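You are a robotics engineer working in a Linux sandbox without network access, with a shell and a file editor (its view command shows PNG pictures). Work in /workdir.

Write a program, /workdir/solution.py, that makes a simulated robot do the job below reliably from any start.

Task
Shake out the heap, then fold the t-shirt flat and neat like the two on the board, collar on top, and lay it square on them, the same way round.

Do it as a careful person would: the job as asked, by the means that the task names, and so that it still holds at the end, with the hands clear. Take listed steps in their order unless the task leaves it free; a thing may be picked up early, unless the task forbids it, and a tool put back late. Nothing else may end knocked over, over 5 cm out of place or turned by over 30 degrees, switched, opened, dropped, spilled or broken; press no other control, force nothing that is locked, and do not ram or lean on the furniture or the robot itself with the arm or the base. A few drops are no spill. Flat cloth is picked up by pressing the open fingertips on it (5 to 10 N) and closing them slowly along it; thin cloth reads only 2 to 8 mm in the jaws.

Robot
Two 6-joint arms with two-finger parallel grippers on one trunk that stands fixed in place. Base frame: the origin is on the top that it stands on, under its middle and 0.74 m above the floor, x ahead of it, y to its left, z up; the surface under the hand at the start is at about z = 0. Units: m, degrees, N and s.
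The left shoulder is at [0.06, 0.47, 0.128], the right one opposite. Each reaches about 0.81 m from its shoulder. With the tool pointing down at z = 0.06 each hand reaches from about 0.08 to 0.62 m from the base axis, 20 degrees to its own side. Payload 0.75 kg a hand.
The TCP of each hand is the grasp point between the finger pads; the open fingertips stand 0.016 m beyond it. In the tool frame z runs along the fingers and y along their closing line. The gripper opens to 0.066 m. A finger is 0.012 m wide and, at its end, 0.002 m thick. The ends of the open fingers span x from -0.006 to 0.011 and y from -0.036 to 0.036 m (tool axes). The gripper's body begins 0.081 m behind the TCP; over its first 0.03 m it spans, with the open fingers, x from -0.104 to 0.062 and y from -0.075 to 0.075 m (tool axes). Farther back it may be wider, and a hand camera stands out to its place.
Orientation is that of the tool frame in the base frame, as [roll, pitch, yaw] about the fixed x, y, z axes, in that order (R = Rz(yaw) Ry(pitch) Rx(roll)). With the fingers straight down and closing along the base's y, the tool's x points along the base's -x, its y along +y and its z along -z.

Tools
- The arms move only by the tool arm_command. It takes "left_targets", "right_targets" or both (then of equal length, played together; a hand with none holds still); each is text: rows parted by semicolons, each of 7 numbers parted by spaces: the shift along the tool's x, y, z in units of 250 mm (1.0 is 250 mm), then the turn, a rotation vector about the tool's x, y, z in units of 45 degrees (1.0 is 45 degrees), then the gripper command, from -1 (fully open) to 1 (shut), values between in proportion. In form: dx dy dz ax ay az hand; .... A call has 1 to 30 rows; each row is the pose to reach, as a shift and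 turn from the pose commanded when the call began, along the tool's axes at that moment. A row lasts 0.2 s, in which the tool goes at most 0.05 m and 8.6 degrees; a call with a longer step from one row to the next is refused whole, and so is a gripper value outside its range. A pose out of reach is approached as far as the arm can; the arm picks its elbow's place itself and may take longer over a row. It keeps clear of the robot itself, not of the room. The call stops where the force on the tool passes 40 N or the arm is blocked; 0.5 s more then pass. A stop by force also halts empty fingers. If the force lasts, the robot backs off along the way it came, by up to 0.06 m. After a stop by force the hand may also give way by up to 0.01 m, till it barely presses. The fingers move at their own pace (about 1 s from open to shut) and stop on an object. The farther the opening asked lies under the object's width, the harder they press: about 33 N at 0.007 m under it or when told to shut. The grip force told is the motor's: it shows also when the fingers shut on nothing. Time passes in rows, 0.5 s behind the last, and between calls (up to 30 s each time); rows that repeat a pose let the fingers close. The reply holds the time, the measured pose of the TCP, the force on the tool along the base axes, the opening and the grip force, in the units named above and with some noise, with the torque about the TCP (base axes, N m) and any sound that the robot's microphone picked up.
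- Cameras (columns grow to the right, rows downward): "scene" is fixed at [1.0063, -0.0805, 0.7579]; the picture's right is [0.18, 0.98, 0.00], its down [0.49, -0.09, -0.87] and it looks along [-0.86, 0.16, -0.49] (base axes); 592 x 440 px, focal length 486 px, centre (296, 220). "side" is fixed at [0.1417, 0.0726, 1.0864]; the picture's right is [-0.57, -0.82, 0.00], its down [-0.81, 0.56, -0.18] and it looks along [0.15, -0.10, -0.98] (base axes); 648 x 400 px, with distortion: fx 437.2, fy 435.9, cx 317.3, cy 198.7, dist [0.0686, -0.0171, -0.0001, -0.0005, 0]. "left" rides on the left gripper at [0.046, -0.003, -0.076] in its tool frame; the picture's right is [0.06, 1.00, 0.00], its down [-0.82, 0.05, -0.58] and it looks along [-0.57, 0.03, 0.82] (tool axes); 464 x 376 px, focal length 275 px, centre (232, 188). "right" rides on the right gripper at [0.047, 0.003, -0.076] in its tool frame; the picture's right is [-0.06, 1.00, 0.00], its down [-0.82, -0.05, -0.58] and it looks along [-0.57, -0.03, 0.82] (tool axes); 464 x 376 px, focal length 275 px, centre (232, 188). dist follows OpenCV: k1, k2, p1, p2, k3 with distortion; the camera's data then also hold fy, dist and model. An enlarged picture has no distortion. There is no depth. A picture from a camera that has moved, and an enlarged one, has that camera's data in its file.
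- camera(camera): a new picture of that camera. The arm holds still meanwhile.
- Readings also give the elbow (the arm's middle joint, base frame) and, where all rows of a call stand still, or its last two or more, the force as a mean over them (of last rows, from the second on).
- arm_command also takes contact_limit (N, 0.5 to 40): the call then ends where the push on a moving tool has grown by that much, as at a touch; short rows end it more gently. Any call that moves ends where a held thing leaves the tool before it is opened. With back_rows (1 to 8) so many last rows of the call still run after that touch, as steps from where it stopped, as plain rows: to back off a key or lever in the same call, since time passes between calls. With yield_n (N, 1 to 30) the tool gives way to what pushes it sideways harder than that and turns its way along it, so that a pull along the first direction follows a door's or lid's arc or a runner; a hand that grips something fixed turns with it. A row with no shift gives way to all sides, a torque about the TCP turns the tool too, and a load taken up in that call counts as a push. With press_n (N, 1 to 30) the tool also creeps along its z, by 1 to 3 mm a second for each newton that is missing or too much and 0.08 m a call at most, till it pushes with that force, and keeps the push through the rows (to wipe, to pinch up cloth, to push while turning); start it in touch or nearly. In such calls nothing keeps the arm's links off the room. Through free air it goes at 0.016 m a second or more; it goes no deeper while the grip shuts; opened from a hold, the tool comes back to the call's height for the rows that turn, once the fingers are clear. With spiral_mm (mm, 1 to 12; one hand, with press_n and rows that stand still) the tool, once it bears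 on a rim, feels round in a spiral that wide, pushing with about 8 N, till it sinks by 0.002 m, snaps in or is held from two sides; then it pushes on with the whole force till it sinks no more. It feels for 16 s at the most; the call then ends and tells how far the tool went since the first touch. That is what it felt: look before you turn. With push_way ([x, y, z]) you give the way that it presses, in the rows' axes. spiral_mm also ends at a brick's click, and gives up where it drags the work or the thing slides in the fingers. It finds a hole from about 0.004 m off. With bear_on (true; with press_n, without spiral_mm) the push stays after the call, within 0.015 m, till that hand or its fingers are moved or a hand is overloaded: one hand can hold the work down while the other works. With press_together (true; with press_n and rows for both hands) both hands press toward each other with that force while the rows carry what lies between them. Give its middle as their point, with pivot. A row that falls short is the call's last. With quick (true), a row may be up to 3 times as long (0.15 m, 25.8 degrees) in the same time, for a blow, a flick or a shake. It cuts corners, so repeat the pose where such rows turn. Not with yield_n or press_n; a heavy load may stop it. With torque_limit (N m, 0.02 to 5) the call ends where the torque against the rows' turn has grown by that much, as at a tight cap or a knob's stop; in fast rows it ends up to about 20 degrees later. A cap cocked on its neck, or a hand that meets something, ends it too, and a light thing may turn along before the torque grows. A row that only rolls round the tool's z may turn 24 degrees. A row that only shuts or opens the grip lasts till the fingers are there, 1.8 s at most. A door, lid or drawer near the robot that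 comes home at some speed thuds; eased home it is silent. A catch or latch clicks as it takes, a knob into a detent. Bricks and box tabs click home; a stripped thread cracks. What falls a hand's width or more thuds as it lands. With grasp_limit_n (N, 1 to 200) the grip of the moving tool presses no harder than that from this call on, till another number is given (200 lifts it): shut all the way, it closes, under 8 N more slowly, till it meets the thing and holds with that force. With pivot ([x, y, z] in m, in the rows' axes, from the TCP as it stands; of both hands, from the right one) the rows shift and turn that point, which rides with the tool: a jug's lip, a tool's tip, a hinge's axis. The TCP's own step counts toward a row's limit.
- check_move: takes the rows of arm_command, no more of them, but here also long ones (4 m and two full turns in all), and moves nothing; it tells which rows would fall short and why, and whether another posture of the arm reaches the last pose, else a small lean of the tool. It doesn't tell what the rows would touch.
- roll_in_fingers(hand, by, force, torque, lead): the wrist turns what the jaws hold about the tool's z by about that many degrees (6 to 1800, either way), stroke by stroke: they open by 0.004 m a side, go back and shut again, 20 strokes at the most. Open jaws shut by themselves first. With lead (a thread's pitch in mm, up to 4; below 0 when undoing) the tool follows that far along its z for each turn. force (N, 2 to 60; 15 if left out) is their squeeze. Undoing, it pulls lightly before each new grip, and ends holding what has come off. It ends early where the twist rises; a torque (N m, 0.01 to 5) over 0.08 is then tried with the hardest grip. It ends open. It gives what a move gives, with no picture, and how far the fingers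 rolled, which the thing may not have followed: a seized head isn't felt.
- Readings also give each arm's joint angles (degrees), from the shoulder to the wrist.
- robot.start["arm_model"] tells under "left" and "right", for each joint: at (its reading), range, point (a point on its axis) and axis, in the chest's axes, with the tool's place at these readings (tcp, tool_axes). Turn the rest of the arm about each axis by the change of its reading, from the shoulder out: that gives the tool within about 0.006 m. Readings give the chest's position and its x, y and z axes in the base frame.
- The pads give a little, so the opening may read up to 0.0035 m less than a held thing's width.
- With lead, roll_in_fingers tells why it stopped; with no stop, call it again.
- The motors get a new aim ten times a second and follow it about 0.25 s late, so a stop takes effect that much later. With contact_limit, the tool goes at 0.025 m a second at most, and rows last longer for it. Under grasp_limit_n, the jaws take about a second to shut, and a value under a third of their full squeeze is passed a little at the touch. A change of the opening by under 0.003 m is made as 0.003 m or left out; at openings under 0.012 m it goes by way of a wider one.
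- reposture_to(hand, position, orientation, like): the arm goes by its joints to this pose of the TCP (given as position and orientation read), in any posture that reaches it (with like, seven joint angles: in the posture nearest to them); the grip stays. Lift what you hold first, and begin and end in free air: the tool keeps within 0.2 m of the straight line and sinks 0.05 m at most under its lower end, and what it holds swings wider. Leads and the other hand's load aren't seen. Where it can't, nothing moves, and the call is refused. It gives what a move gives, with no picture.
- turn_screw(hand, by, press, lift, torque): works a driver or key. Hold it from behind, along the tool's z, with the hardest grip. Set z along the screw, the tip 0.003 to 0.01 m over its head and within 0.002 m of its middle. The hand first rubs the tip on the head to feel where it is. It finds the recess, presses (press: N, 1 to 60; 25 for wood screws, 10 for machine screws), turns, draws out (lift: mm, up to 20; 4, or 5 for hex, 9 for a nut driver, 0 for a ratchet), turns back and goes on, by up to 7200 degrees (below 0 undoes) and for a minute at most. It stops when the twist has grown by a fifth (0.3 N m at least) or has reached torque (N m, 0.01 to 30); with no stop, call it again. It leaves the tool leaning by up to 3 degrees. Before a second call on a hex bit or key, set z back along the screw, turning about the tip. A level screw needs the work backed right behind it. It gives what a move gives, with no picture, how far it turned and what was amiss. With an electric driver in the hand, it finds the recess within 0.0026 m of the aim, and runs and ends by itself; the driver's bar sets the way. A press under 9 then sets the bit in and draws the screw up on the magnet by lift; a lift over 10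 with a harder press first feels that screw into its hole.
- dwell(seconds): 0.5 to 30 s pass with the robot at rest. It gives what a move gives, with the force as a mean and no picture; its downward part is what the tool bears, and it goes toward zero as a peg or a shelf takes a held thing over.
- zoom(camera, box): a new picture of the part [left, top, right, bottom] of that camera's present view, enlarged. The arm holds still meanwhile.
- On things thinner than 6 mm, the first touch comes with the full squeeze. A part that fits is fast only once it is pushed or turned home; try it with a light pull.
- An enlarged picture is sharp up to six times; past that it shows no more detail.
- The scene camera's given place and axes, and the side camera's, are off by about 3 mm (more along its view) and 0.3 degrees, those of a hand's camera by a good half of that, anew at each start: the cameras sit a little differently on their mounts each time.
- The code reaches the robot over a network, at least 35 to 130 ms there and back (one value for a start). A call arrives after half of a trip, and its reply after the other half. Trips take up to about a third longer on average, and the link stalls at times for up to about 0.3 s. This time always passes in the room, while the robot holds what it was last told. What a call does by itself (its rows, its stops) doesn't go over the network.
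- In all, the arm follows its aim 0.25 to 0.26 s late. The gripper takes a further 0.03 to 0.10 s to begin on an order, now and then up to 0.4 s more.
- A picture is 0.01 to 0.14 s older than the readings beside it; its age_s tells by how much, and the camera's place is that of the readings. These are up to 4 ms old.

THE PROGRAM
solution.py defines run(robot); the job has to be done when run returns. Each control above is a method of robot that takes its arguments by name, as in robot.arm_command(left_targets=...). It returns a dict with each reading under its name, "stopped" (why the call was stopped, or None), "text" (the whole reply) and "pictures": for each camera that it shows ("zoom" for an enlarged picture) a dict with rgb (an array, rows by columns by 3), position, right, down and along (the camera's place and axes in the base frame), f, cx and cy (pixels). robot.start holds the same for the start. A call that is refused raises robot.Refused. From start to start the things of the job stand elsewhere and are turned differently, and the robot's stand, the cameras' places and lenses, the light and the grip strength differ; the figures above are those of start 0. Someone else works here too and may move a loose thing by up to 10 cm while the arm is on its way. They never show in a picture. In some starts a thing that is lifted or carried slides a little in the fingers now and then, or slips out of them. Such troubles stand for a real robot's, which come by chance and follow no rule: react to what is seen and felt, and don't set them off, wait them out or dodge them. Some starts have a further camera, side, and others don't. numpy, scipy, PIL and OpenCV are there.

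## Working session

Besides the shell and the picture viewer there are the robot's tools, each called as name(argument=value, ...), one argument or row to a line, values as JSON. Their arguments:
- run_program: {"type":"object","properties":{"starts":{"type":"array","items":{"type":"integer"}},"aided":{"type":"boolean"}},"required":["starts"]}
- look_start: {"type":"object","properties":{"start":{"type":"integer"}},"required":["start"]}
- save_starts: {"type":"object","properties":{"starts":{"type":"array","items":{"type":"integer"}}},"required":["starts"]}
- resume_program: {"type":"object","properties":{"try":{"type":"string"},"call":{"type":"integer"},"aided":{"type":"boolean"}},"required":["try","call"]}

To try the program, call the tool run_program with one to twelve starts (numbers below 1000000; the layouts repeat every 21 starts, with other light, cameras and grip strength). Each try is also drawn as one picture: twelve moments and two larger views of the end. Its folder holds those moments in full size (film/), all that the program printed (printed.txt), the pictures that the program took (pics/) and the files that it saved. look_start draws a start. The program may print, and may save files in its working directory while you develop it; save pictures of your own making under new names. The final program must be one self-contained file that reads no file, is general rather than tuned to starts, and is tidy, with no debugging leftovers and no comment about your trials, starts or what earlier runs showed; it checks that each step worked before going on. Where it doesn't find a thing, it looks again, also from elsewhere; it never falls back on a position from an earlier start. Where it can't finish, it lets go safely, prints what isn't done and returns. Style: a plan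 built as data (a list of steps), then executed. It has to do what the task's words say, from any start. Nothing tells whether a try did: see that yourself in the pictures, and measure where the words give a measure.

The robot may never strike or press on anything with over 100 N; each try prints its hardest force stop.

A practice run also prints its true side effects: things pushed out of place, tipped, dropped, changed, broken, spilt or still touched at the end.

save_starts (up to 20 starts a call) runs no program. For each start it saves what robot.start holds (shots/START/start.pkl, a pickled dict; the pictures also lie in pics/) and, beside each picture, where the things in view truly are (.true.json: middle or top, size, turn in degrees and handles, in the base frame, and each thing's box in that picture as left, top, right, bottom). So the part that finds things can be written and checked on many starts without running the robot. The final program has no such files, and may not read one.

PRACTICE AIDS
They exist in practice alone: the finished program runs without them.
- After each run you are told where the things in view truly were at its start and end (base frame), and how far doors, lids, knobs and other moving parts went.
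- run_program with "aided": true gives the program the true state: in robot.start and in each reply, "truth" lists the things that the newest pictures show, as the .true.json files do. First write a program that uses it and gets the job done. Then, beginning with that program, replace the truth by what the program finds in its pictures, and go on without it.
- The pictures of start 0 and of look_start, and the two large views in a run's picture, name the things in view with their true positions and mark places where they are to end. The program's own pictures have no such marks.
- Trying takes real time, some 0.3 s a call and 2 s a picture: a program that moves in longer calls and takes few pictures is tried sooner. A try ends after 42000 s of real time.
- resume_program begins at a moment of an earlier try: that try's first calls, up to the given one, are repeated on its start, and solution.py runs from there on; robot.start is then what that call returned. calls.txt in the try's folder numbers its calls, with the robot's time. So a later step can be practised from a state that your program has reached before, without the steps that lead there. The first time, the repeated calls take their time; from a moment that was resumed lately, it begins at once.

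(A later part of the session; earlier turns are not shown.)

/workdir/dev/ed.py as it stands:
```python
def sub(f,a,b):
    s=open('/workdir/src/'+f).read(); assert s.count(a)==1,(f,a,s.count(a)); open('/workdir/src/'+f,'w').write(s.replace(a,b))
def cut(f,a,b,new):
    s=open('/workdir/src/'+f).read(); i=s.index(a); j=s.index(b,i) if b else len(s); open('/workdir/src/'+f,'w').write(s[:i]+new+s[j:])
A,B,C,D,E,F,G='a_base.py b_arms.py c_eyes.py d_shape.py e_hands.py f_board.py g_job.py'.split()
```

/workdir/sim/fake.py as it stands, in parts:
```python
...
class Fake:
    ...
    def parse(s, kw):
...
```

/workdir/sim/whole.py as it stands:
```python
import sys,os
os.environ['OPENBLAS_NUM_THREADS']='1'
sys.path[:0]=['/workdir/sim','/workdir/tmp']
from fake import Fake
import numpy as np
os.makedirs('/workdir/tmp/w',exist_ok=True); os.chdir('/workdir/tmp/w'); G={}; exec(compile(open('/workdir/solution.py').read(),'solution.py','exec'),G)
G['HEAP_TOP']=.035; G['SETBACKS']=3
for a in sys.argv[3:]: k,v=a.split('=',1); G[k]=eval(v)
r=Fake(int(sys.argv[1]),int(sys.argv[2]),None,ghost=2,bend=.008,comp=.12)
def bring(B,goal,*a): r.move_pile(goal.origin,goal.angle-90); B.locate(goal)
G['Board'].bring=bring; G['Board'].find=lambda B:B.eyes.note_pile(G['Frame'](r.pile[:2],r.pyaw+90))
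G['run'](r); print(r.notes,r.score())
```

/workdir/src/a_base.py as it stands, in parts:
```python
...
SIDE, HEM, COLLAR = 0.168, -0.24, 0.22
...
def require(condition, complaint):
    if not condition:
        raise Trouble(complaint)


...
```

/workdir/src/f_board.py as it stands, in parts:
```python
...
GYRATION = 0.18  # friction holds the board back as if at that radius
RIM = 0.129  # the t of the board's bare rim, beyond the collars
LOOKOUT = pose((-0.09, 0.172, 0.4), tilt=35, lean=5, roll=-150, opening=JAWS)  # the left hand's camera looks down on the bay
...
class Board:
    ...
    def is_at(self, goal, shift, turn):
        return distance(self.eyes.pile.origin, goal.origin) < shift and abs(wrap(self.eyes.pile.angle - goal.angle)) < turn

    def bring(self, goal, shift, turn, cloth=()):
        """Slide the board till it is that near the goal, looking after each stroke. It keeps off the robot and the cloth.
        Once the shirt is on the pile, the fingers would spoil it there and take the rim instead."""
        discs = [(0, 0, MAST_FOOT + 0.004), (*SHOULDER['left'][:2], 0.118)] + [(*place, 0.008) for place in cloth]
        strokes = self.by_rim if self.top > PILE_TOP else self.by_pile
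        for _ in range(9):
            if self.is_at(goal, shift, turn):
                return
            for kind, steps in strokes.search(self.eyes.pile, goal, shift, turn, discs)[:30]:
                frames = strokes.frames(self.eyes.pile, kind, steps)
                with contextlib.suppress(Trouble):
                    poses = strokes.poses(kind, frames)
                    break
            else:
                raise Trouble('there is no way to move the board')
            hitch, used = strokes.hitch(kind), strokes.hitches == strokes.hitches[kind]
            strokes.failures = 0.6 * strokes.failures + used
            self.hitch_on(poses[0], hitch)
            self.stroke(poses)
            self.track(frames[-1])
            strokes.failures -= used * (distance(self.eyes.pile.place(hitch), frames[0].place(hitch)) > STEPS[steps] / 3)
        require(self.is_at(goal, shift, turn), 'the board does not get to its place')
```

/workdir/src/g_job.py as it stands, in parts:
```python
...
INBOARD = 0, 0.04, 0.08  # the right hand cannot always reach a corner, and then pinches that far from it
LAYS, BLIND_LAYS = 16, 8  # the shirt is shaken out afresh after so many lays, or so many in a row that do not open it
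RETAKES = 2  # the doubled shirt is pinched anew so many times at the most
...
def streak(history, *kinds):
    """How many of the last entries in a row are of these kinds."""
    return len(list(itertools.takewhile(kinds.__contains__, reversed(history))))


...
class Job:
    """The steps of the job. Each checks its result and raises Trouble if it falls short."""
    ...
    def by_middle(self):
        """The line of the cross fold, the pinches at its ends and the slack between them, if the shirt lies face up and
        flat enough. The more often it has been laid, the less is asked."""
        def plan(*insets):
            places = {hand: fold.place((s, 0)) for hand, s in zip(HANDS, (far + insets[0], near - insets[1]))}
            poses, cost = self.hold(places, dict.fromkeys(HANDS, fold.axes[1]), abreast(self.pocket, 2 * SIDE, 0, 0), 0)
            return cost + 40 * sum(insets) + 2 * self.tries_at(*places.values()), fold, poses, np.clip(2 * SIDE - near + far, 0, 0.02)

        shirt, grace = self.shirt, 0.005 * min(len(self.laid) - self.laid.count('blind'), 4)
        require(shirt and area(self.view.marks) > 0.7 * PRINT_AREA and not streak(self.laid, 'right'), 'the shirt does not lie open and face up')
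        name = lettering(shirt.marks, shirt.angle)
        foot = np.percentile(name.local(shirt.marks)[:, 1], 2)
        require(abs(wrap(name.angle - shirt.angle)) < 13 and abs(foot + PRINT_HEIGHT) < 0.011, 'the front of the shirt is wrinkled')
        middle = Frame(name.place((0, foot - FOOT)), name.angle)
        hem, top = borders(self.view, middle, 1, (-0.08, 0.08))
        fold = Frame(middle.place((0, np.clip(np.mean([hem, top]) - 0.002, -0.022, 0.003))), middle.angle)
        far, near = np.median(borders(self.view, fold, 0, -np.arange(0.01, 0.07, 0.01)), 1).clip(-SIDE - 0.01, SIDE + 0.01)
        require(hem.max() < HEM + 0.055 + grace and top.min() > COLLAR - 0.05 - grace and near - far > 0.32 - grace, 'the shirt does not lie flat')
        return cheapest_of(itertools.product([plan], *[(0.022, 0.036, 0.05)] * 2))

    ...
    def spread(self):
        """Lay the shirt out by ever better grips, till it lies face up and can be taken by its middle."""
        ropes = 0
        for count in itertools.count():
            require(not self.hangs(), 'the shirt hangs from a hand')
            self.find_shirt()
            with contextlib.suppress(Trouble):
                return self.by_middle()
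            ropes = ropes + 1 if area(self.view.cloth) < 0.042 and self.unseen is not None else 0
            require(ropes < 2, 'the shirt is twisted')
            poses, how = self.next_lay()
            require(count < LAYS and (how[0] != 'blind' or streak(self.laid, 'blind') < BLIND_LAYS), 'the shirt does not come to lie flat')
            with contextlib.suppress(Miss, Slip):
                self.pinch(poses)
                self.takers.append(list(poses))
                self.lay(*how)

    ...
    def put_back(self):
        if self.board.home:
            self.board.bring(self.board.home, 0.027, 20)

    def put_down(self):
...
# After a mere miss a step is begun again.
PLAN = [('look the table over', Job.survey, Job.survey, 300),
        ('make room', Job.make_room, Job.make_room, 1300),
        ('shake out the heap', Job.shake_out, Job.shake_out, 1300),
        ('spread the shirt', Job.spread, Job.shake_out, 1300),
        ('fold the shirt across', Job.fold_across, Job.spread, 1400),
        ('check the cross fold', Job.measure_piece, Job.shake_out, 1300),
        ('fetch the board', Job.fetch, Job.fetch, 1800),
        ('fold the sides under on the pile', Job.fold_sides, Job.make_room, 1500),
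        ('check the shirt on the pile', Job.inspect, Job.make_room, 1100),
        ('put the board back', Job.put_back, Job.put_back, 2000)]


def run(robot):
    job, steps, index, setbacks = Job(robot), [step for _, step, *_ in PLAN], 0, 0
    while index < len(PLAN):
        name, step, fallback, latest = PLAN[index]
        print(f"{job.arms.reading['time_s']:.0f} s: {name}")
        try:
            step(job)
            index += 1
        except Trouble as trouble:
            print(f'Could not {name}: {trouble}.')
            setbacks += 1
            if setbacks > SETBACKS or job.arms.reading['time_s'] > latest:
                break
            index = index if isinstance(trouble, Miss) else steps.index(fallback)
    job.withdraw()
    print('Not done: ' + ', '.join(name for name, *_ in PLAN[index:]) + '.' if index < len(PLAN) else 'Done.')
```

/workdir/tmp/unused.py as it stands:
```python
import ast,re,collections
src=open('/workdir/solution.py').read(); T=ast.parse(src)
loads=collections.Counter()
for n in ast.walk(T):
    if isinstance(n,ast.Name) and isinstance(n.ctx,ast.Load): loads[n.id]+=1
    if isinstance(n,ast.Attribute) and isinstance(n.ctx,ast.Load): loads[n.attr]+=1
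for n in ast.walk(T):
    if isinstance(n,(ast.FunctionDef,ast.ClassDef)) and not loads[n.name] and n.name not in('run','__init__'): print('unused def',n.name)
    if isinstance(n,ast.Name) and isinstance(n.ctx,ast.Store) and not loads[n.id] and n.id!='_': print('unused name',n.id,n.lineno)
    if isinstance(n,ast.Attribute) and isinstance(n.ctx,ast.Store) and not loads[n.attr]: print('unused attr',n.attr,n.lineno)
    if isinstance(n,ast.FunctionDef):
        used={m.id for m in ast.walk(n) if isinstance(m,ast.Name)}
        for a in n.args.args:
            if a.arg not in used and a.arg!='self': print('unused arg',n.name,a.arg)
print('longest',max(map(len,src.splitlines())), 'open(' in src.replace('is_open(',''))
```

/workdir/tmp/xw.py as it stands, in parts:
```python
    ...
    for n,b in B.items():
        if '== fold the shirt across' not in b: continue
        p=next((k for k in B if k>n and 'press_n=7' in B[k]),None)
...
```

```bash
cd /workdir/tmp; N=8 PX=160 python dec.py 028 157 | cut -c1-200 | tail -5; grep -E "LAY|MIDDLE|^==|TROUBLE" ../runs/028_start157/log.txt | sed 's/the shirt //; s/does not lie //; s/  */ /g' | cut -c1-40 | paste -sd' ' | sed 's/ LAY n=/|/g; s/MIDDLE//g' | cut -c1-2600
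```

```text
== look the table over t=0 n=0 == make room t=1 n=3 == shake out the heap t=1 n=3 == spread t=31 n=22   open and face up |26 t=41 blind (0.43, 0.49)   open and face up |33 t=61 blind (np.float64(0.38),    open and face up |40 t=77 blind (0.43, 0.39)   open and face up |49 t=98 hem (0.297, 0.46, 1)   open and face up |61 t=122 left (0.378, 0.33, -1)   flat   flat |80 t=152 left (0.388, 0.33, -1) == fold across t=164 n=88 == check the cross fold t=181 n=99 == fetch the board t=184 n=103 == fold the sides under on the pile t=23 == check on the pile t=284 n=163  TROUBLE lies off the middle inspect:150 == make room t=290 n=171 == shake out the heap t=343 n=207 == spread t=372 n=226   open and face up |230 t=378 blind (0.43, 0.39)   open and face up |239 t=395 hem (0.297, 0.46, 1) == fold across t=408 n=247 == check the cross fold t=428 n=258  TROUBLE the side of is not spread w:162 == shake out the heap t=432 n=262 == spread t=468 n=281   open and face up |286 t=476 blind (0.43, 0.49)   open and face up |293 t=495 hem (0.297, 0.46, 1)   the front of is wrinkled |306 t=520 left (0.378, 0.33, -1) == fold across t=530 n=314 == check the cross fold t=550 n=325 == fetch the board t=554 n=329 == fold the sides under on the pile t=61 == check on the pile t=654 n=391  TROUBLE is creased inspect:1502/soft:16 == make room t=660 n=399 == shake out the heap t=719 n=437 == spread t=752 n=456   open and face up |460 t=761 blind (np.float64(0.3),   open and face up |467 t=781 blind (np.float64(0.36)   open and face up |474 t=798 blind (np.float64(0.31)   open and face up |481 t=818 blind (np.float64(0.38)   open and face up |488 t=834 hem (0.297, 0.46, 1)   open and face up |500 t=853 right (0.388, 0.38, 1)   open and face up |512 t=879 blind (0.43, 0.39)   open and face up |519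 t=898 hem (0.297, 0.46, 1)   the front of is wrinkled |531 t=917 left (0.398, 0.33, -1)   the front of is wrinkled |543 t=939 right (0.398, 0.38, 1)   open and face up |555 t=957 right (0.378, 0.38, 1)   open and face up |564 t=980 hem (0.297, 0.46, 1)   open and face up   open and face up |586 t=1012 right (0.398, 0.38, 1)   open and face up |593 t=1032 blind (0.43, 0.49)   open and face up |600 t=1047 blind (0.43, 0.49)   open and face up  TROUBLE does not come to lie flat sprea == shake out the heap t=1056 n=606 == spread t=1091 n=626   open and face up |630 t=1101 blind (0.43, 0.49)
```

View /workdir/tmp/o.png

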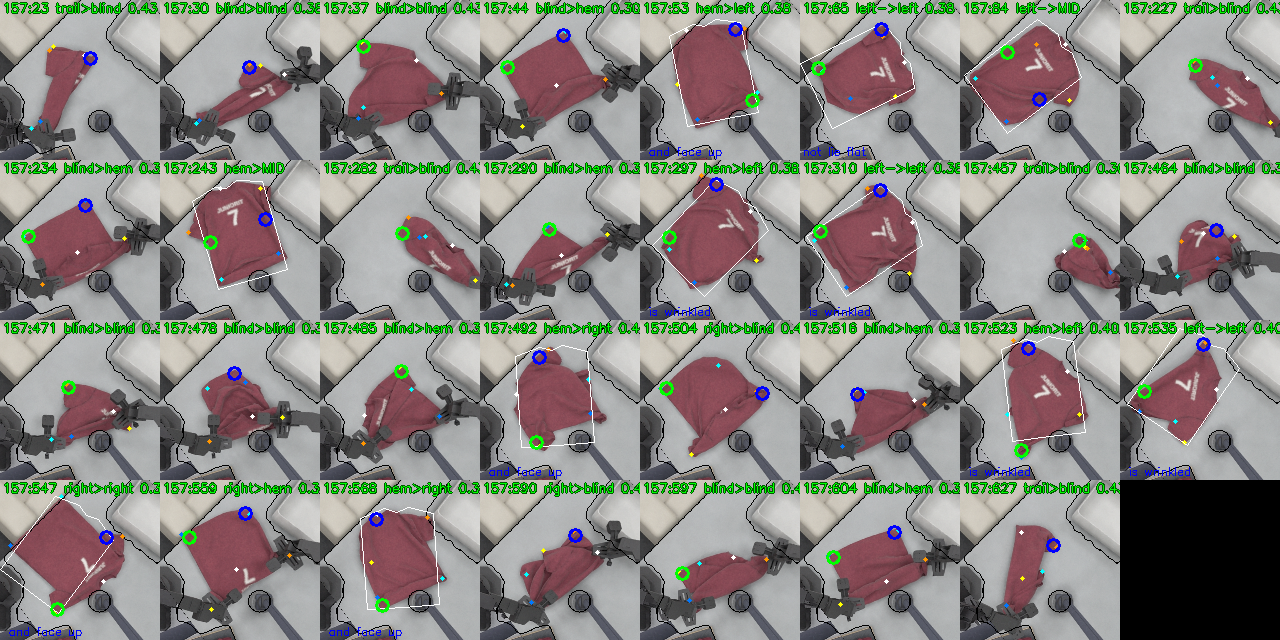

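```bash
cd /workdir/tmp; cat fin2.py | cut -c1-240; WH=end python fin2.py 028 148 151 152 156 159 160 166 167 | cut -c1-220
```

```text
"""fin2.py RUN lanes: for each judged lay (and the end) the hand-camera portrait in the true pile frame + numbers"""
from res import *
ims=[]; px=int(os.environ.get('PX',230)); N=int(os.environ.get('N',6)); WH=os.environ.get('WH','judge')
for s in sys.argv[2:]:
    run=f'{sys.argv[1]}_start{s}'; C=calls(run); L=open(f'/workdir/runs/{run}/log.txt').read(); n=0; NOW={}
    for l in L.splitlines():
        m=re.match(r'\[(\d+) ',l)
        if m: n=int(m[1])
        if l.startswith('  NOW'): NOW.setdefault(n,[]).append(eval(l[6:]))
    J={int(m[1]):m[2] for m in re.finditer(r'JUDGE n=(\d+) (.*)',L)}
    if not NOW: continue
    ks=[(min(k for k in NOW if k>j),j) for j in J] if WH=='judge' else [(max(NOW),max(J))]
    for k,j in ks:
        T=NOW[k]; f=sorted([t for t in T if 'folded' in t['name']],key=lambda t:-t['centre'][2]); sh=[t for t in T if 'own_corners' in t]
        if not f or not sh: print(s,k,'no truth'); continue
        o=np.array(f[0]['centre'][:2]); ang=f[0]['yaw']+90; sh=sh[0]
        c=[c for c in C if c[1]=='left' and c[0]<=(j if WH=='judge' else k)][-1]
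        im,to,(S,Tt)=inframe(c[4],o,ang,.065,px*3//4,) if 0 else (cv2.resize(pic(c[4])['rgb'][50:350,90:390] if WH=='judge' else pic(c[4])['rgb'][:300,82:382],(px,px)),None,(np.array([np.sin(np.radians(ang)),-np.cos(np.radians(ang))]),np.ar
        loc=lambda q:(round((np.array(q[:2])-o)@S*1000),round((np.array(q[:2])-o)@Tt*1000))
        cs=sorted([loc(q) for q in sh['corners']],key=lambda c:(c[1]<0,c[0]))
        print(s,j,*cs,'neck',loc(sh['neck']),'top',sh['top_z'],'hem',*[loc(q)+(round(q[2]*1000),) for q in sh['own_corners'][:2]],'|',J[j].replace('0.','.') if WH=='judge' else '')
        im=im.copy(); cv2.putText(im,f"{s}:{j}",(2,11),0,.45,(0,0,255),1); ims.append(im)
cv2.imwrite('o.png',tile(ims,N)[...,::-1])
148 177 (-97, 107) (110, 103) (-76, -120) (105, -125) neck (15, 108) top 0.081 hem (14, 103, 52) (72, 82, 52) | 
151 141 (-107, 115) (81, 124) (-92, -121) (73, -123) neck (6, 94) top 0.084 hem (-34, 115, 52) (58, 85, 61) | 
152 165 (-98, 99) (113, 104) (-94, -111) (107, -134) neck (16, 108) top 0.08 hem (-9, 102, 52) (36, 95, 52) | 
156 199 (-95, 131) (71, 120) (-83, -106) (100, -127) neck (14, 111) top 0.081 hem (-22, 127, 34) (10, 73, 56) | 
159 156 (-81, 132) (98, 123) (-86, -111) (85, -111) neck (1, 113) top 0.089 hem (-6, 113, 52) (76, 85, 56) | 
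160 145 (-98, 122) (92, 113) (-104, -113) (87, -124) neck (2, 98) top 0.085 hem (-1, 94, 52) (46, 105, 52) | 
166 283 no truth
167 153 (-92, 100) (102, 96) (-97, -133) (88, -123) neck (-7, 105) top 0.086 hem (-2, 82, 52) (64, 69, 57) | 
```

View /workdir/tmp/o.png

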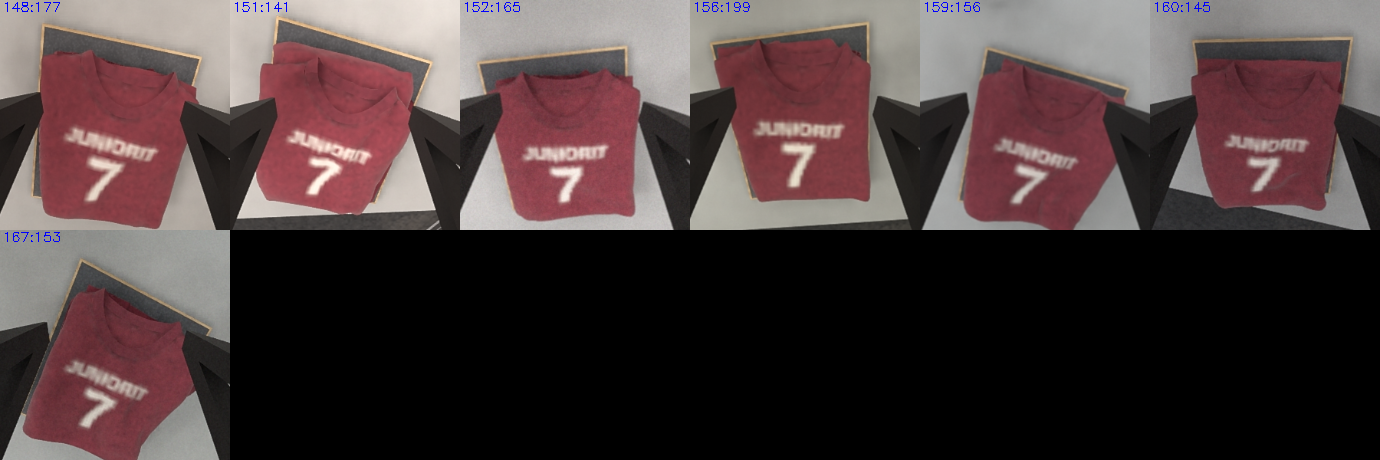

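```bash
cd /workdir; cat > tmp/e5.py <<'E'
from ed import *
sub(G,'''        shirt, grace = self.shirt, 0.005 * min(len(self.laid) - self.laid.count('blind'), 4)
''','''        shirt, lays = self.shirt, len(self.laid) - self.laid.count('blind')
        grace, narrowing = 0.005 * min(lays, 4), 0.002 * np.clip(lays - 5, 0, 4)
''')
sub(G,'''        require(hem.max() < HEM + 0.055 + grace and top.min() > COLLAR - 0.05 - grace and near - far > 0.32 - grace, 'the shirt does not lie flat')
''','''        require(hem.max() < HEM + 0.055 + grace and top.min() > COLLAR - 0.05 - grace, 'the shirt does not lie flat')
        require(far < narrowing - 0.159 and near > 0.149 - narrowing and near - far > 0.315 - narrowing, 'a side of the shirt is folded in')
''')
sub(G,'''            require(count < LAYS and (how[0] != 'blind' or streak(self.laid, 'blind') < BLIND_LAYS), 'the shirt does not come to lie flat')
''','''            worthwhile = count < 2 * LAYS if how[0] != 'blind' else count < LAYS and streak(self.laid, 'blind') < BLIND_LAYS
            require(worthwhile, 'the shirt does not come to lie flat')
''')
sub(G,"LAYS, BLIND_LAYS = 16, 8  # the shirt is shaken out afresh after so many lays, or so many in a row that do not open it",
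      "LAYS, BLIND_LAYS = 12, 8  # a shirt that is not open after so many lays, or so many blind ones in a row, is shaken out afresh")
cut(G,"PLAN = [","def run(robot)",'''PLAN = [('look the table over', Job.survey, Job.survey, 300),
        ('make room', Job.make_room, Job.make_room, 1650),
        ('shake out the heap', Job.shake_out, Job.shake_out, 1650),
        ('spread the shirt', Job.spread, Job.shake_out, 1650),
        ('fold the shirt across', Job.fold_across, Job.spread, 1750),
        ('check the cross fold', Job.measure_piece, Job.shake_out, 1650),
        ('fetch the board', Job.fetch, Job.fetch, 2000),
        ('fold the sides under on the pile', Job.fold_sides, Job.make_room, 1800),
        ('check the shirt on the pile', Job.inspect, Job.make_room, 1400),
        ('put the board back', Job.put_back, Job.put_back, 2200)]


''')
sub(G,'''    print('Not done: ' + ', '.join(name for name, *_ in PLAN[index:]) + '.' if index < len(PLAN) else 'Done.')''',
'''    undone = [name for name, step, *_ in PLAN[index:] if step is not Job.put_back or job.board.is_away()]
    print(f"Not done: {', '.join(undone)}." if undone else 'Done.')''')
sub(G,'''        if self.board.home:
            self.board.bring(self.board.home, 0.027, 20)
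''','''        if self.board.is_away():
            self.board.bring(self.board.home, *HOMELY)
''')
sub(F,'''    def bring(self, goal''','''    def is_away(self):
        return self.home and not self.is_at(self.home, *HOMELY)

    def bring(self, goal''')
sub(F,"RIM = 0.129","HOMELY = 0.027, 20  # the board is back in its place within that shift and turn\nRIM = 0.129")
E
PYTHONPATH=dev python tmp/e5.py; sed -i 's/HOMELY/LEEWAY/g' src/*.py; grep -n "LEEWAY" src/*.py | cut -c1-150; python tmp/unused.py; cat dev/build.py
```

```text
src/f_board.py:7:LEEWAY = 0.027, 20  # the board is back in its place within that shift and turn
src/f_board.py:267:        return self.home and not self.is_at(self.home, *LEEWAY)
src/g_job.py:328:            self.board.bring(self.board.home, *LEEWAY)
unused def __getattr__
unused arg sent o
unused arg sent options
unused arg carried o
unused arg piled s
unused arg piled o
longest 368 True
"""python dev/build.py final | dev CAP=.. SOFT=.. [start:K=V,K=V ...]"""
import sys,os,pickle
src='\n\n\n'.join(open('/workdir/src/'+f).read().strip('\n') for f in sorted(os.listdir('/workdir/src')) if f.endswith('.py'))+'\n'
if sys.argv[1]!='final':
    o=dict(CAP=150,SOFT=(),SNAP=True,TRUE=False); V={}
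    for a in sys.argv[2:]:
        if a.split(':')[0].isdigit():
            n,v=a.split(':',1); c=pickle.load(open(f'/workdir/shots/{n}/start.pkl','rb'))['pictures']['scene']['position']
            V[round(float(c[0]),3),round(float(c[1]),3)]=eval(f'dict({v})')
        else: k,v=a.split('=',1); o[k]=eval(v)
    if 'TAIL' in o: src+=open('/workdir/dev/'+o['TAIL']).read()
    src+=open('/workdir/dev/shim.py').read()+''.join(f'{k} = {v!r}\n' for k,v in o.items())+f'VARIANTS = {V!r}\n'
open('/workdir/solution.py','w').write(src); compile(src,'solution.py','exec'); print(len(src.splitlines()),'lines')
```

```bash
cd /workdir; python dev/build.py dev CAP=75 >/dev/null; (MODE="lays cloth board" timeout 500 python tmp/reh.py | grep FAIL | cut -c1-300); timeout 300 python sim/whole.py 2 1 "SOFT=('measure_piece','inspect')" 2>&1 | tail -12 | cut -c1-200
```

```text
soft: the front of the shirt does not show
soft: the shirt is not doubled square
495 s: fetch the board
498 s: fold the sides under on the pile
soft: the front of the shirt does not show
soft: the shirt is not doubled square
soft: the side of the shirt is not spread
536 s: check the shirt on the pile
t=539 n=385 Could not check the shirt on the pile: the front of the shirt does not show.
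Not done: check the shirt on the pile, put the board back.
t=551 calls=402 wall=1 min
[(13.4, 'JOINT JUMP left [-66.  11.  84.  -7.  73.  24.] [-66.  42.  38.  -8.  84.  27.]'), (58.9, 'JOINT JUMP right [ 50.  20.  49.   0.  12. -18.] [ 45.  20.  50.  46.  18. -62.]'), (59.1, 'JOINT JU
```

```bash
cd /workdir; python dev/build.py final; cp -r src src_v11; python tmp/unused.py; python -c "
import ast;ast.parse(open('solution.py').read())"; grep -n "#" solution.py | cut -c1-170 | grep -iE "trial|start [0-9]|run |debug|todo"
```

```text
1587 lines
longest 168 False
42:# The map of the table: rows run along x, columns along y.
```

run_program(
  starts=[168,170,171,173,174,175,178,179,182,183,185,186],
  aided=false,
)

```text
start 168: the program ran to its end; ended at 341 s after 195 calls; force stops 0; side effects: none; picture: runs/029_start168/film.png
truly, at the start (base frame, m): junior t-shirt middle [-0.008, -0.164, 0.035], its own corners (two of the hem, then the upper outer ends) [[-0.068, -0.217, 0.002], [-0.027, -0.151, 0.001], [0.073, -0.221, 0.001], [-0.102, -0.155, 0.003]], the middle of its top edge [0.094, -0.136, 0.002], 17% lying open; shirt tub middle [0.428, -0.277, 0.045], turned 36.0 degrees
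truly, at the end (base frame, m): junior t-shirt middle [-0.31, 0.118, 0.06], its own corners (two of the hem, then the upper outer ends) [[-0.214, 0.164, 0.052], [-0.178, 0.134, 0.052], [-0.307, 0.16, 0.061], [-0.277, 0.082, 0.051]], the middle of its top edge [-0.205, 0.179, 0.058], 27% lying open; shirt tub middle [0.428, -0.277, 0.045], turned 36.0 degrees
0 s: look the table over
1 s: make room
1 s: shake out the heap
34 s: spread the shirt
168 s: fold the shirt across
187 s: check the cross fold
190 s: fetch the board
243 s: fold the sides under on the pile
283 s: check the shirt on the pile
286 s: put the board back
Done.

start 170: the program ran to its end; ended at 437 s after 259 calls; force stops 0; side effects: none; picture: runs/029_start170/film.png
truly, at the start (base frame, m): junior t-shirt middle [0.027, -0.199, 0.035], its own corners (two of the hem, then the upper outer ends) [[-0.033, -0.253, 0.002], [0.008, -0.186, 0.001], [0.109, -0.256, 0.001], [-0.067, -0.19, 0.003]], the middle of its top edge [0.13, -0.172, 0.002], 17% lying open; shirt tub middle [0.463, -0.283, 0.045], turned 43.0 degrees
truly, at the end (base frame, m): junior t-shirt middle [-0.214, 0.133, 0.06], its own corners (two of the hem, then the upper outer ends) [[-0.166, 0.256, 0.042], [-0.133, 0.193, 0.052], [-0.26, 0.135, 0.061], [-0.155, 0.161, 0.051]], the middle of its top edge [-0.13, 0.214, 0.059], 30% lying open; shirt tub middle [0.463, -0.283, 0.045], turned 43.0 degrees
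0 s: look the table over
1 s: make room
1 s: shake out the heap
40 s: spread the shirt
97 s: fold the shirt across
117 s: check the cross fold
120 s: fetch the board
234 s: fold the sides under on the pile
273 s: check the shirt on the pile
275 s: put the board back
Could not put the board back: the fingers do not come down on the rim.
356 s: put the board back
Done.

start 171: the program ran to its end; ended at 298 s after 178 calls; force stops 0; side effects: none; picture: runs/029_start171/film.png
truly, at the start (base frame, m): junior t-shirt middle [0.027, -0.199, 0.035], its own corners (two of the hem, then the upper outer ends) [[-0.033, -0.253, 0.002], [0.008, -0.186, 0.001], [0.109, -0.256, 0.001], [-0.067, -0.19, 0.003]], the middle of its top edge [0.13, -0.172, 0.002], 17% lying open; shirt tub middle [0.436, -0.32, 0.045], turned 59.0 degrees
truly, at the end (base frame, m): junior t-shirt middle [-0.224, 0.15, 0.062], its own corners (two of the hem, then the upper outer ends) [[-0.128, 0.197, 0.052], [-0.105, 0.159, 0.059], [-0.238, 0.194, 0.064], [-0.146, 0.146, 0.051]], the middle of its top edge [-0.115, 0.189, 0.057], 28% lying open; shirt tub middle [0.436, -0.32, 0.045], turned 59.0 degrees
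0 s: look the table over
1 s: make room
1 s: shake out the heap
35 s: spread the shirt
107 s: fold the shirt across
122 s: check the cross fold
126 s: fetch the board
178 s: fold the sides under on the pile
219 s: check the shirt on the pile
222 s: put the board back
Done.

start 173: the program ran to its end; ended at 334 s after 198 calls; force stops 0; side effects: none; picture: runs/029_start173/film.png
truly, at the start (base frame, m): junior t-shirt middle [-0.041, -0.155, 0.035], its own corners (two of the hem, then the upper outer ends) [[0.019, -0.101, 0.002], [-0.022, -0.167, 0.001], [-0.123, -0.097, 0.001], [0.053, -0.164, 0.003]], the middle of its top edge [-0.144, -0.182, 0.002], 17% lying open; shirt tub middle [0.37, -0.245, 0.045], turned 48.0 degrees
truly, at the end (base frame, m): junior t-shirt middle [-0.317, 0.207, 0.061], its own corners (two of the hem, then the upper outer ends) [[-0.25, 0.283, 0.052], [-0.223, 0.244, 0.052], [-0.325, 0.238, 0.063], [-0.255, 0.216, 0.051]], the middle of its top edge [-0.215, 0.277, 0.054], 28% lying open; shirt tub middle [0.37, -0.245, 0.045], turned 48.0 degrees
0 s: look the table over
1 s: make room
1 s: shake out the heap
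36 s: spread the shirt
109 s: fold the shirt across
126 s: check the cross fold
129 s: fetch the board
216 s: fold the sides under on the pile
257 s: check the shirt on the pile
260 s: put the board back
Done.

start 174: the program ran to its end; ended at 264 s after 161 calls; force stops 0; side effects: none; picture: runs/029_start174/film.png
truly, at the start (base frame, m): junior t-shirt middle [-0.006, -0.19, 0.035], its own corners (two of the hem, then the upper outer ends) [[0.054, -0.136, 0.002], [0.013, -0.203, 0.001], [-0.087, -0.133, 0.001], [0.088, -0.199, 0.003]], the middle of its top edge [-0.108, -0.217, 0.002], 17% lying open; shirt tub middle [0.391, -0.333, 0.045], turned 49.0 degrees
truly, at the end (base frame, m): junior t-shirt middle [-0.225, 0.163, 0.061], its own corners (two of the hem, then the upper outer ends) [[-0.143, 0.195, 0.052], [-0.103, 0.165, 0.052], [-0.245, 0.174, 0.064], [-0.154, 0.168, 0.051]], the middle of its top edge [-0.106, 0.224, 0.052], 30% lying open; shirt tub middle [0.391, -0.333, 0.045], turned 49.0 degrees
0 s: look the table over
1 s: make room
1 s: shake out the heap
34 s: spread the shirt
86 s: fold the shirt across
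106 s: check the cross fold
108 s: fetch the board
161 s: fold the sides under on the pile
202 s: check the shirt on the pile
205 s: put the board back
Could not put the board back: the rim of the board is not seen.
247 s: put the board back
Done.

start 175: the program ran to its end; ended at 309 s after 182 calls; force stops 0; side effects: none; picture: runs/029_start175/film.png
truly, at the start (base frame, m): junior t-shirt middle [-0.041, -0.155, 0.035], its own corners (two of the hem, then the upper outer ends) [[0.019, -0.101, 0.002], [-0.022, -0.167, 0.001], [-0.123, -0.097, 0.001], [0.053, -0.164, 0.003]], the middle of its top edge [-0.144, -0.182, 0.002], 17% lying open; shirt tub middle [0.371, -0.277, 0.045], turned 50.0 degrees
truly, at the end (base frame, m): junior t-shirt middle [-0.318, 0.207, 0.061], its own corners (two of the hem, then the upper outer ends) [[-0.232, 0.291, 0.052], [-0.199, 0.222, 0.054], [-0.336, 0.228, 0.061], [-0.27, 0.199, 0.052]], the middle of its top edge [-0.22, 0.266, 0.058], 28% lying open; shirt tub middle [0.371, -0.277, 0.045], turned 50.0 degrees
0 s: look the table over
1 s: make room
1 s: shake out the heap
34 s: spread the shirt
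102 s: fold the shirt across
122 s: check the cross fold
125 s: fetch the board
191 s: fold the sides under on the pile
232 s: check the shirt on the pile
234 s: put the board back
Done.

start 178: the program ran to its end; ended at 1675 s after 860 calls; force stops 0; side effects: none; picture: runs/029_start178/film.png
truly, at the start (base frame, m): junior t-shirt middle [-0.041, -0.155, 0.035], its own corners (two of the hem, then the upper outer ends) [[0.019, -0.101, 0.002], [-0.022, -0.167, 0.001], [-0.123, -0.097, 0.001], [0.053, -0.164, 0.003]], the middle of its top edge [-0.144, -0.182, 0.002], 17% lying open; shirt tub middle [0.382, -0.238, 0.045], turned 52.0 degrees
truly, at the end (base frame, m): junior t-shirt middle [0.314, 0.159, 0.004], its own corners (two of the hem, then the upper outer ends) [[0.403, 0.237, -0.061], [0.338, 0.007, 0.002], [0.27, -0.032, 0.001], [0.361, 0.296, -0.064]], the middle of its top edge [0.446, 0.13, 0.002], 49% lying open; shirt tub middle [0.382, -0.238, 0.045], turned 52.0 degrees
0 s: look the table over
1 s: make room
1 s: shake out the heap
35 s: spread the shirt
Could not spread the shirt: a move was stopped: stopped in row 8 (left hand): the arm was blocked (arm near the other arm); the commanded pose is now the measured one.
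180 s: shake out the heap
215 s: spread the shirt
444 s: fold the shirt across
466 s: check the cross fold
469 s: fetch the board
526 s: fold the sides under on the pile
Could not fold the sides under on the pile: there is no way to take hold of the shirt.
528 s: make room
561 s: shake out the heap
593 s: spread the shirt
Could not spread the shirt: the shirt does not come to lie flat.
826 s: shake out the heap
866 s: spread the shirt
1135 s: fold the shirt across
1156 s: check the cross fold
1159 s: fetch the board
1213 s: fold the sides under on the pile
Could not fold the sides under on the pile: there is no way to take hold of the shirt.
1215 s: make room
1248 s: shake out the heap
1280 s: spread the shirt
1408 s: fold the shirt across
1429 s: check the cross fold
Could not check the cross fold: the shirt is not doubled square.
1432 s: shake out the heap
1461 s: spread the shirt
1651 s: fold the shirt across
1672 s: check the cross fold
Could not check the cross fold: the shirt is not doubled square.
Not done: check the cross fold, fetch the board, fold the sides under on the pile, check the shirt on the pile.

start 179: the program ran to its end; ended at 387 s after 221 calls; force stops 0; side effects: none; picture: runs/029_start179/film.png
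truly, at the start (base frame, m): junior t-shirt middle [-0.041, -0.155, 0.035], its own corners (two of the hem, then the upper outer ends) [[0.019, -0.101, 0.002], [-0.022, -0.167, 0.001], [-0.123, -0.097, 0.001], [0.053, -0.164, 0.003]], the middle of its top edge [-0.144, -0.182, 0.002], 17% lying open; shirt tub middle [0.349, -0.273, 0.045], turned 48.0 degrees
truly, at the end (base frame, m): junior t-shirt middle [-0.333, 0.162, 0.063], its own corners (two of the hem, then the upper outer ends) [[-0.219, 0.195, 0.052], [-0.225, 0.145, 0.052], [-0.331, 0.193, 0.06], [-0.298, 0.132, 0.051]], the middle of its top edge [-0.218, 0.208, 0.061], 28% lying open; shirt tub middle [0.349, -0.273, 0.045], turned 48.0 degrees
0 s: look the table over
1 s: make room
1 s: shake out the heap
34 s: spread the shirt
205 s: fold the shirt across
221 s: check the cross fold
225 s: fetch the board
283 s: fold the sides under on the pile
324 s: check the shirt on the pile
327 s: put the board back
Done.

start 182: the program ran to its end; ended at 414 s after 242 calls; force stops 0; side effects: none; picture: runs/029_start182/film.png
truly, at the start (base frame, m): junior t-shirt middle [0.027, -0.199, 0.035], its own corners (two of the hem, then the upper outer ends) [[-0.033, -0.253, 0.002], [0.008, -0.186, 0.001], [0.109, -0.256, 0.001], [-0.067, -0.19, 0.003]], the middle of its top edge [0.13, -0.172, 0.002], 17% lying open; shirt tub middle [0.495, -0.285, 0.045], turned 54.0 degrees
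truly, at the end (base frame, m): junior t-shirt middle [-0.253, 0.152, 0.061], its own corners (two of the hem, then the upper outer ends) [[-0.181, 0.218, 0.052], [-0.172, 0.181, 0.058], [-0.276, 0.187, 0.061], [-0.185, 0.16, 0.051]], the middle of its top edge [-0.148, 0.229, 0.052], 29% lying open; shirt tub middle [0.495, -0.285, 0.045], turned 54.0 degrees
0 s: look the table over
1 s: make room
1 s: shake out the heap
38 s: spread the shirt
173 s: fold the shirt across
192 s: check the cross fold
195 s: fetch the board
264 s: fold the sides under on the pile
304 s: check the shirt on the pile
307 s: put the board back
Done.

start 183: the program ran to its end; ended at 347 s after 217 calls; force stops 0; side effects: none; picture: runs/029_start183/film.png
truly, at the start (base frame, m): junior t-shirt middle [0.027, -0.199, 0.035], its own corners (two of the hem, then the upper outer ends) [[-0.033, -0.253, 0.002], [0.008, -0.186, 0.001], [0.109, -0.256, 0.001], [-0.067, -0.19, 0.003]], the middle of its top edge [0.13, -0.172, 0.002], 17% lying open; shirt tub middle [0.475, -0.32, 0.045], turned 38.0 degrees
truly, at the end (base frame, m): junior t-shirt middle [-0.233, 0.103, 0.062], its own corners (two of the hem, then the upper outer ends) [[-0.148, 0.172, 0.052], [-0.09, 0.128, 0.055], [-0.248, 0.147, 0.061], [-0.165, 0.113, 0.051]], the middle of its top edge [-0.144, 0.175, 0.057], 27% lying open; shirt tub middle [0.475, -0.32, 0.045], turned 38.0 degrees
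0 s: look the table over
1 s: make room
1 s: shake out the heap
32 s: spread the shirt
109 s: fold the shirt across
128 s: check the cross fold
131 s: fetch the board
201 s: fold the sides under on the pile
238 s: check the shirt on the pile
241 s: put the board back
Done.

start 185: the program ran to its end; ended at 373 s after 258 calls; force stops 0; side effects: shirt loose is still touched; picture: runs/029_start185/film.png
truly, at the start (base frame, m): junior t-shirt middle [-0.041, -0.155, 0.035], its own corners (two of the hem, then the upper outer ends) [[0.019, -0.101, 0.002], [-0.022, -0.167, 0.001], [-0.123, -0.097, 0.001], [0.053, -0.164, 0.003]], the middle of its top edge [-0.144, -0.182, 0.002], 17% lying open; shirt tub middle [0.364, -0.245, 0.045], turned 47.0 degrees
truly, at the end (base frame, m): junior t-shirt middle [0.245, 0.094, 0.007], its own corners (two of the hem, then the upper outer ends) [[0.003, 0.18, 0.002], [0.084, -0.105, 0.002], [0.354, -0.025, 0.001], [0.274, 0.293, 0.001]], the middle of its top edge [0.451, 0.161, 0.002], 82% lying open; shirt tub middle [0.364, -0.245, 0.045], turned 47.0 degrees
0 s: look the table over
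1 s: make room
1 s: shake out the heap
30 s: spread the shirt
211 s: fold the shirt across
Could not fold the shirt across: the shirt was moved.
215 s: fold the shirt across
Could not fold the shirt across: the shirt was moved.
221 s: fold the shirt across
Could not fold the shirt across: the shirt was moved.
227 s: fold the shirt across
Could not fold the shirt across: the shirt was moved.
233 s: fold the shirt across
Could not fold the shirt across: the shirt was moved.
240 s: fold the shirt across
Could not fold the shirt across: the shirt was moved.
246 s: fold the shirt across
Could not fold the shirt across: the shirt was moved.
252 s: fold the shirt across
Could not fold the shirt across: the shirt was moved.
259 s: fold the shirt across
Could not fold the shirt across: the shirt was moved.
265 s: fold the shirt across
Could not fold the shirt across: the shirt was moved.
271 s: fold the shirt across
Could not fold the shirt across: the shirt was moved.
277 s: fold the shirt across
Could not fold the shirt across: the shirt was moved.
283 s: fold the shirt across
Could not fold the shirt across: the shirt was moved.
289 s: fold the shirt across
Could not fold the shirt across: the shirt was moved.
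296 s: fold the shirt across
Could not fold the shirt across: the shirt was moved.
302 s: fold the shirt across
Could not fold the shirt across: the shirt was moved.
308 s: fold the shirt across
Could not fold the shirt across: the shirt was moved.
314 s: fold the shirt across
Could not fold the shirt across: the shirt was moved.
320 s: fold the shirt across
Could not fold the shirt across: the shirt was moved.
326 s: fold the shirt across
Could not fold the shirt across: the shirt was moved.
332 s: fold the shirt across
Could not fold the shirt across: the shirt was moved.
339 s: fold the shirt across
Could not fold the shirt across: the shirt was moved.
345 s: fold the shirt across
Could not fold the shirt across: the shirt was moved.
351 s: fold the shirt across
Could not fold the shirt across: the shirt was moved.
357 s: fold the shirt across
Could not fold the shirt across: the shirt was moved.
363 s: fold the shirt across
Could not fold the shirt across: the shirt was moved.
Not done: fold the shirt across, check the cross fold, fetch the board, fold the sides under on the pile, check the shirt on the pile.

start 186: the program ran to its end; ended at 305 s after 176 calls; force stops 0; side effects: none; picture: runs/029_start186/film.png
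truly, at the start (base frame, m): junior t-shirt middle [-0.041, -0.155, 0.035], its own corners (two of the hem, then the upper outer ends) [[0.019, -0.101, 0.002], [-0.022, -0.167, 0.001], [-0.123, -0.097, 0.001], [0.053, -0.164, 0.003]], the middle of its top edge [-0.144, -0.182, 0.002], 17% lying open; shirt tub middle [0.341, -0.228, 0.045], turned 42.0 degrees
truly, at the end (base frame, m): junior t-shirt middle [-0.251, 0.214, 0.062], its own corners (two of the hem, then the upper outer ends) [[-0.173, 0.285, 0.052], [-0.147, 0.243, 0.053], [-0.273, 0.212, 0.069], [-0.206, 0.217, 0.051]], the middle of its top edge [-0.158, 0.289, 0.057], 27% lying open; shirt tub middle [0.341, -0.228, 0.045], turned 42.0 degrees
0 s: look the table over
1 s: make room
1 s: shake out the heap
34 s: spread the shirt
105 s: fold the shirt across
124 s: check the cross fold
128 s: fetch the board
207 s: fold the sides under on the pile
247 s: check the shirt on the pile
250 s: put the board back
Done.
```

```bash
cd /workdir; ls runs/029_start168 runs/029_start168/film; ls runs/029_start168/pics | tail -8; tail -5 runs/029_start168/calls.txt | cut -c1-200; python -c "
from PIL import Image;import glob
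for f in ['runs/029_start168/film.png']+sorted(glob.glob('runs/029_start168/film/*.png'))[-3:]: print(f,Image.open(f).size)"
```

```text
runs/029_start168:
calls.txt
film
film.png
pics
printed.txt
solution.py

runs/029_start168/film:
00_0s.png
01_25s.png
02_49s.png
03_82s.png
04_108s.png
05_142s.png
06_171s.png
07_224s.png
08_250s.png
09_296s.png
10_323s.png
11_341s.png
208_left.json
208_left.png
213_left.json
213_left.png
218_side.json
218_side.png
219_scene.json
219_scene.png
191 337.4 s arm_command
192 339.7 s arm_command
193 340.5 s arm_command
194 340.5 s camera
195 340.6 s camera
runs/029_start168/film.png (1280, 1000)
runs/029_start168/film/09_296s.png (640, 400)
runs/029_start168/film/10_323s.png (640, 400)
runs/029_start168/film/11_341s.png (640, 400)
```

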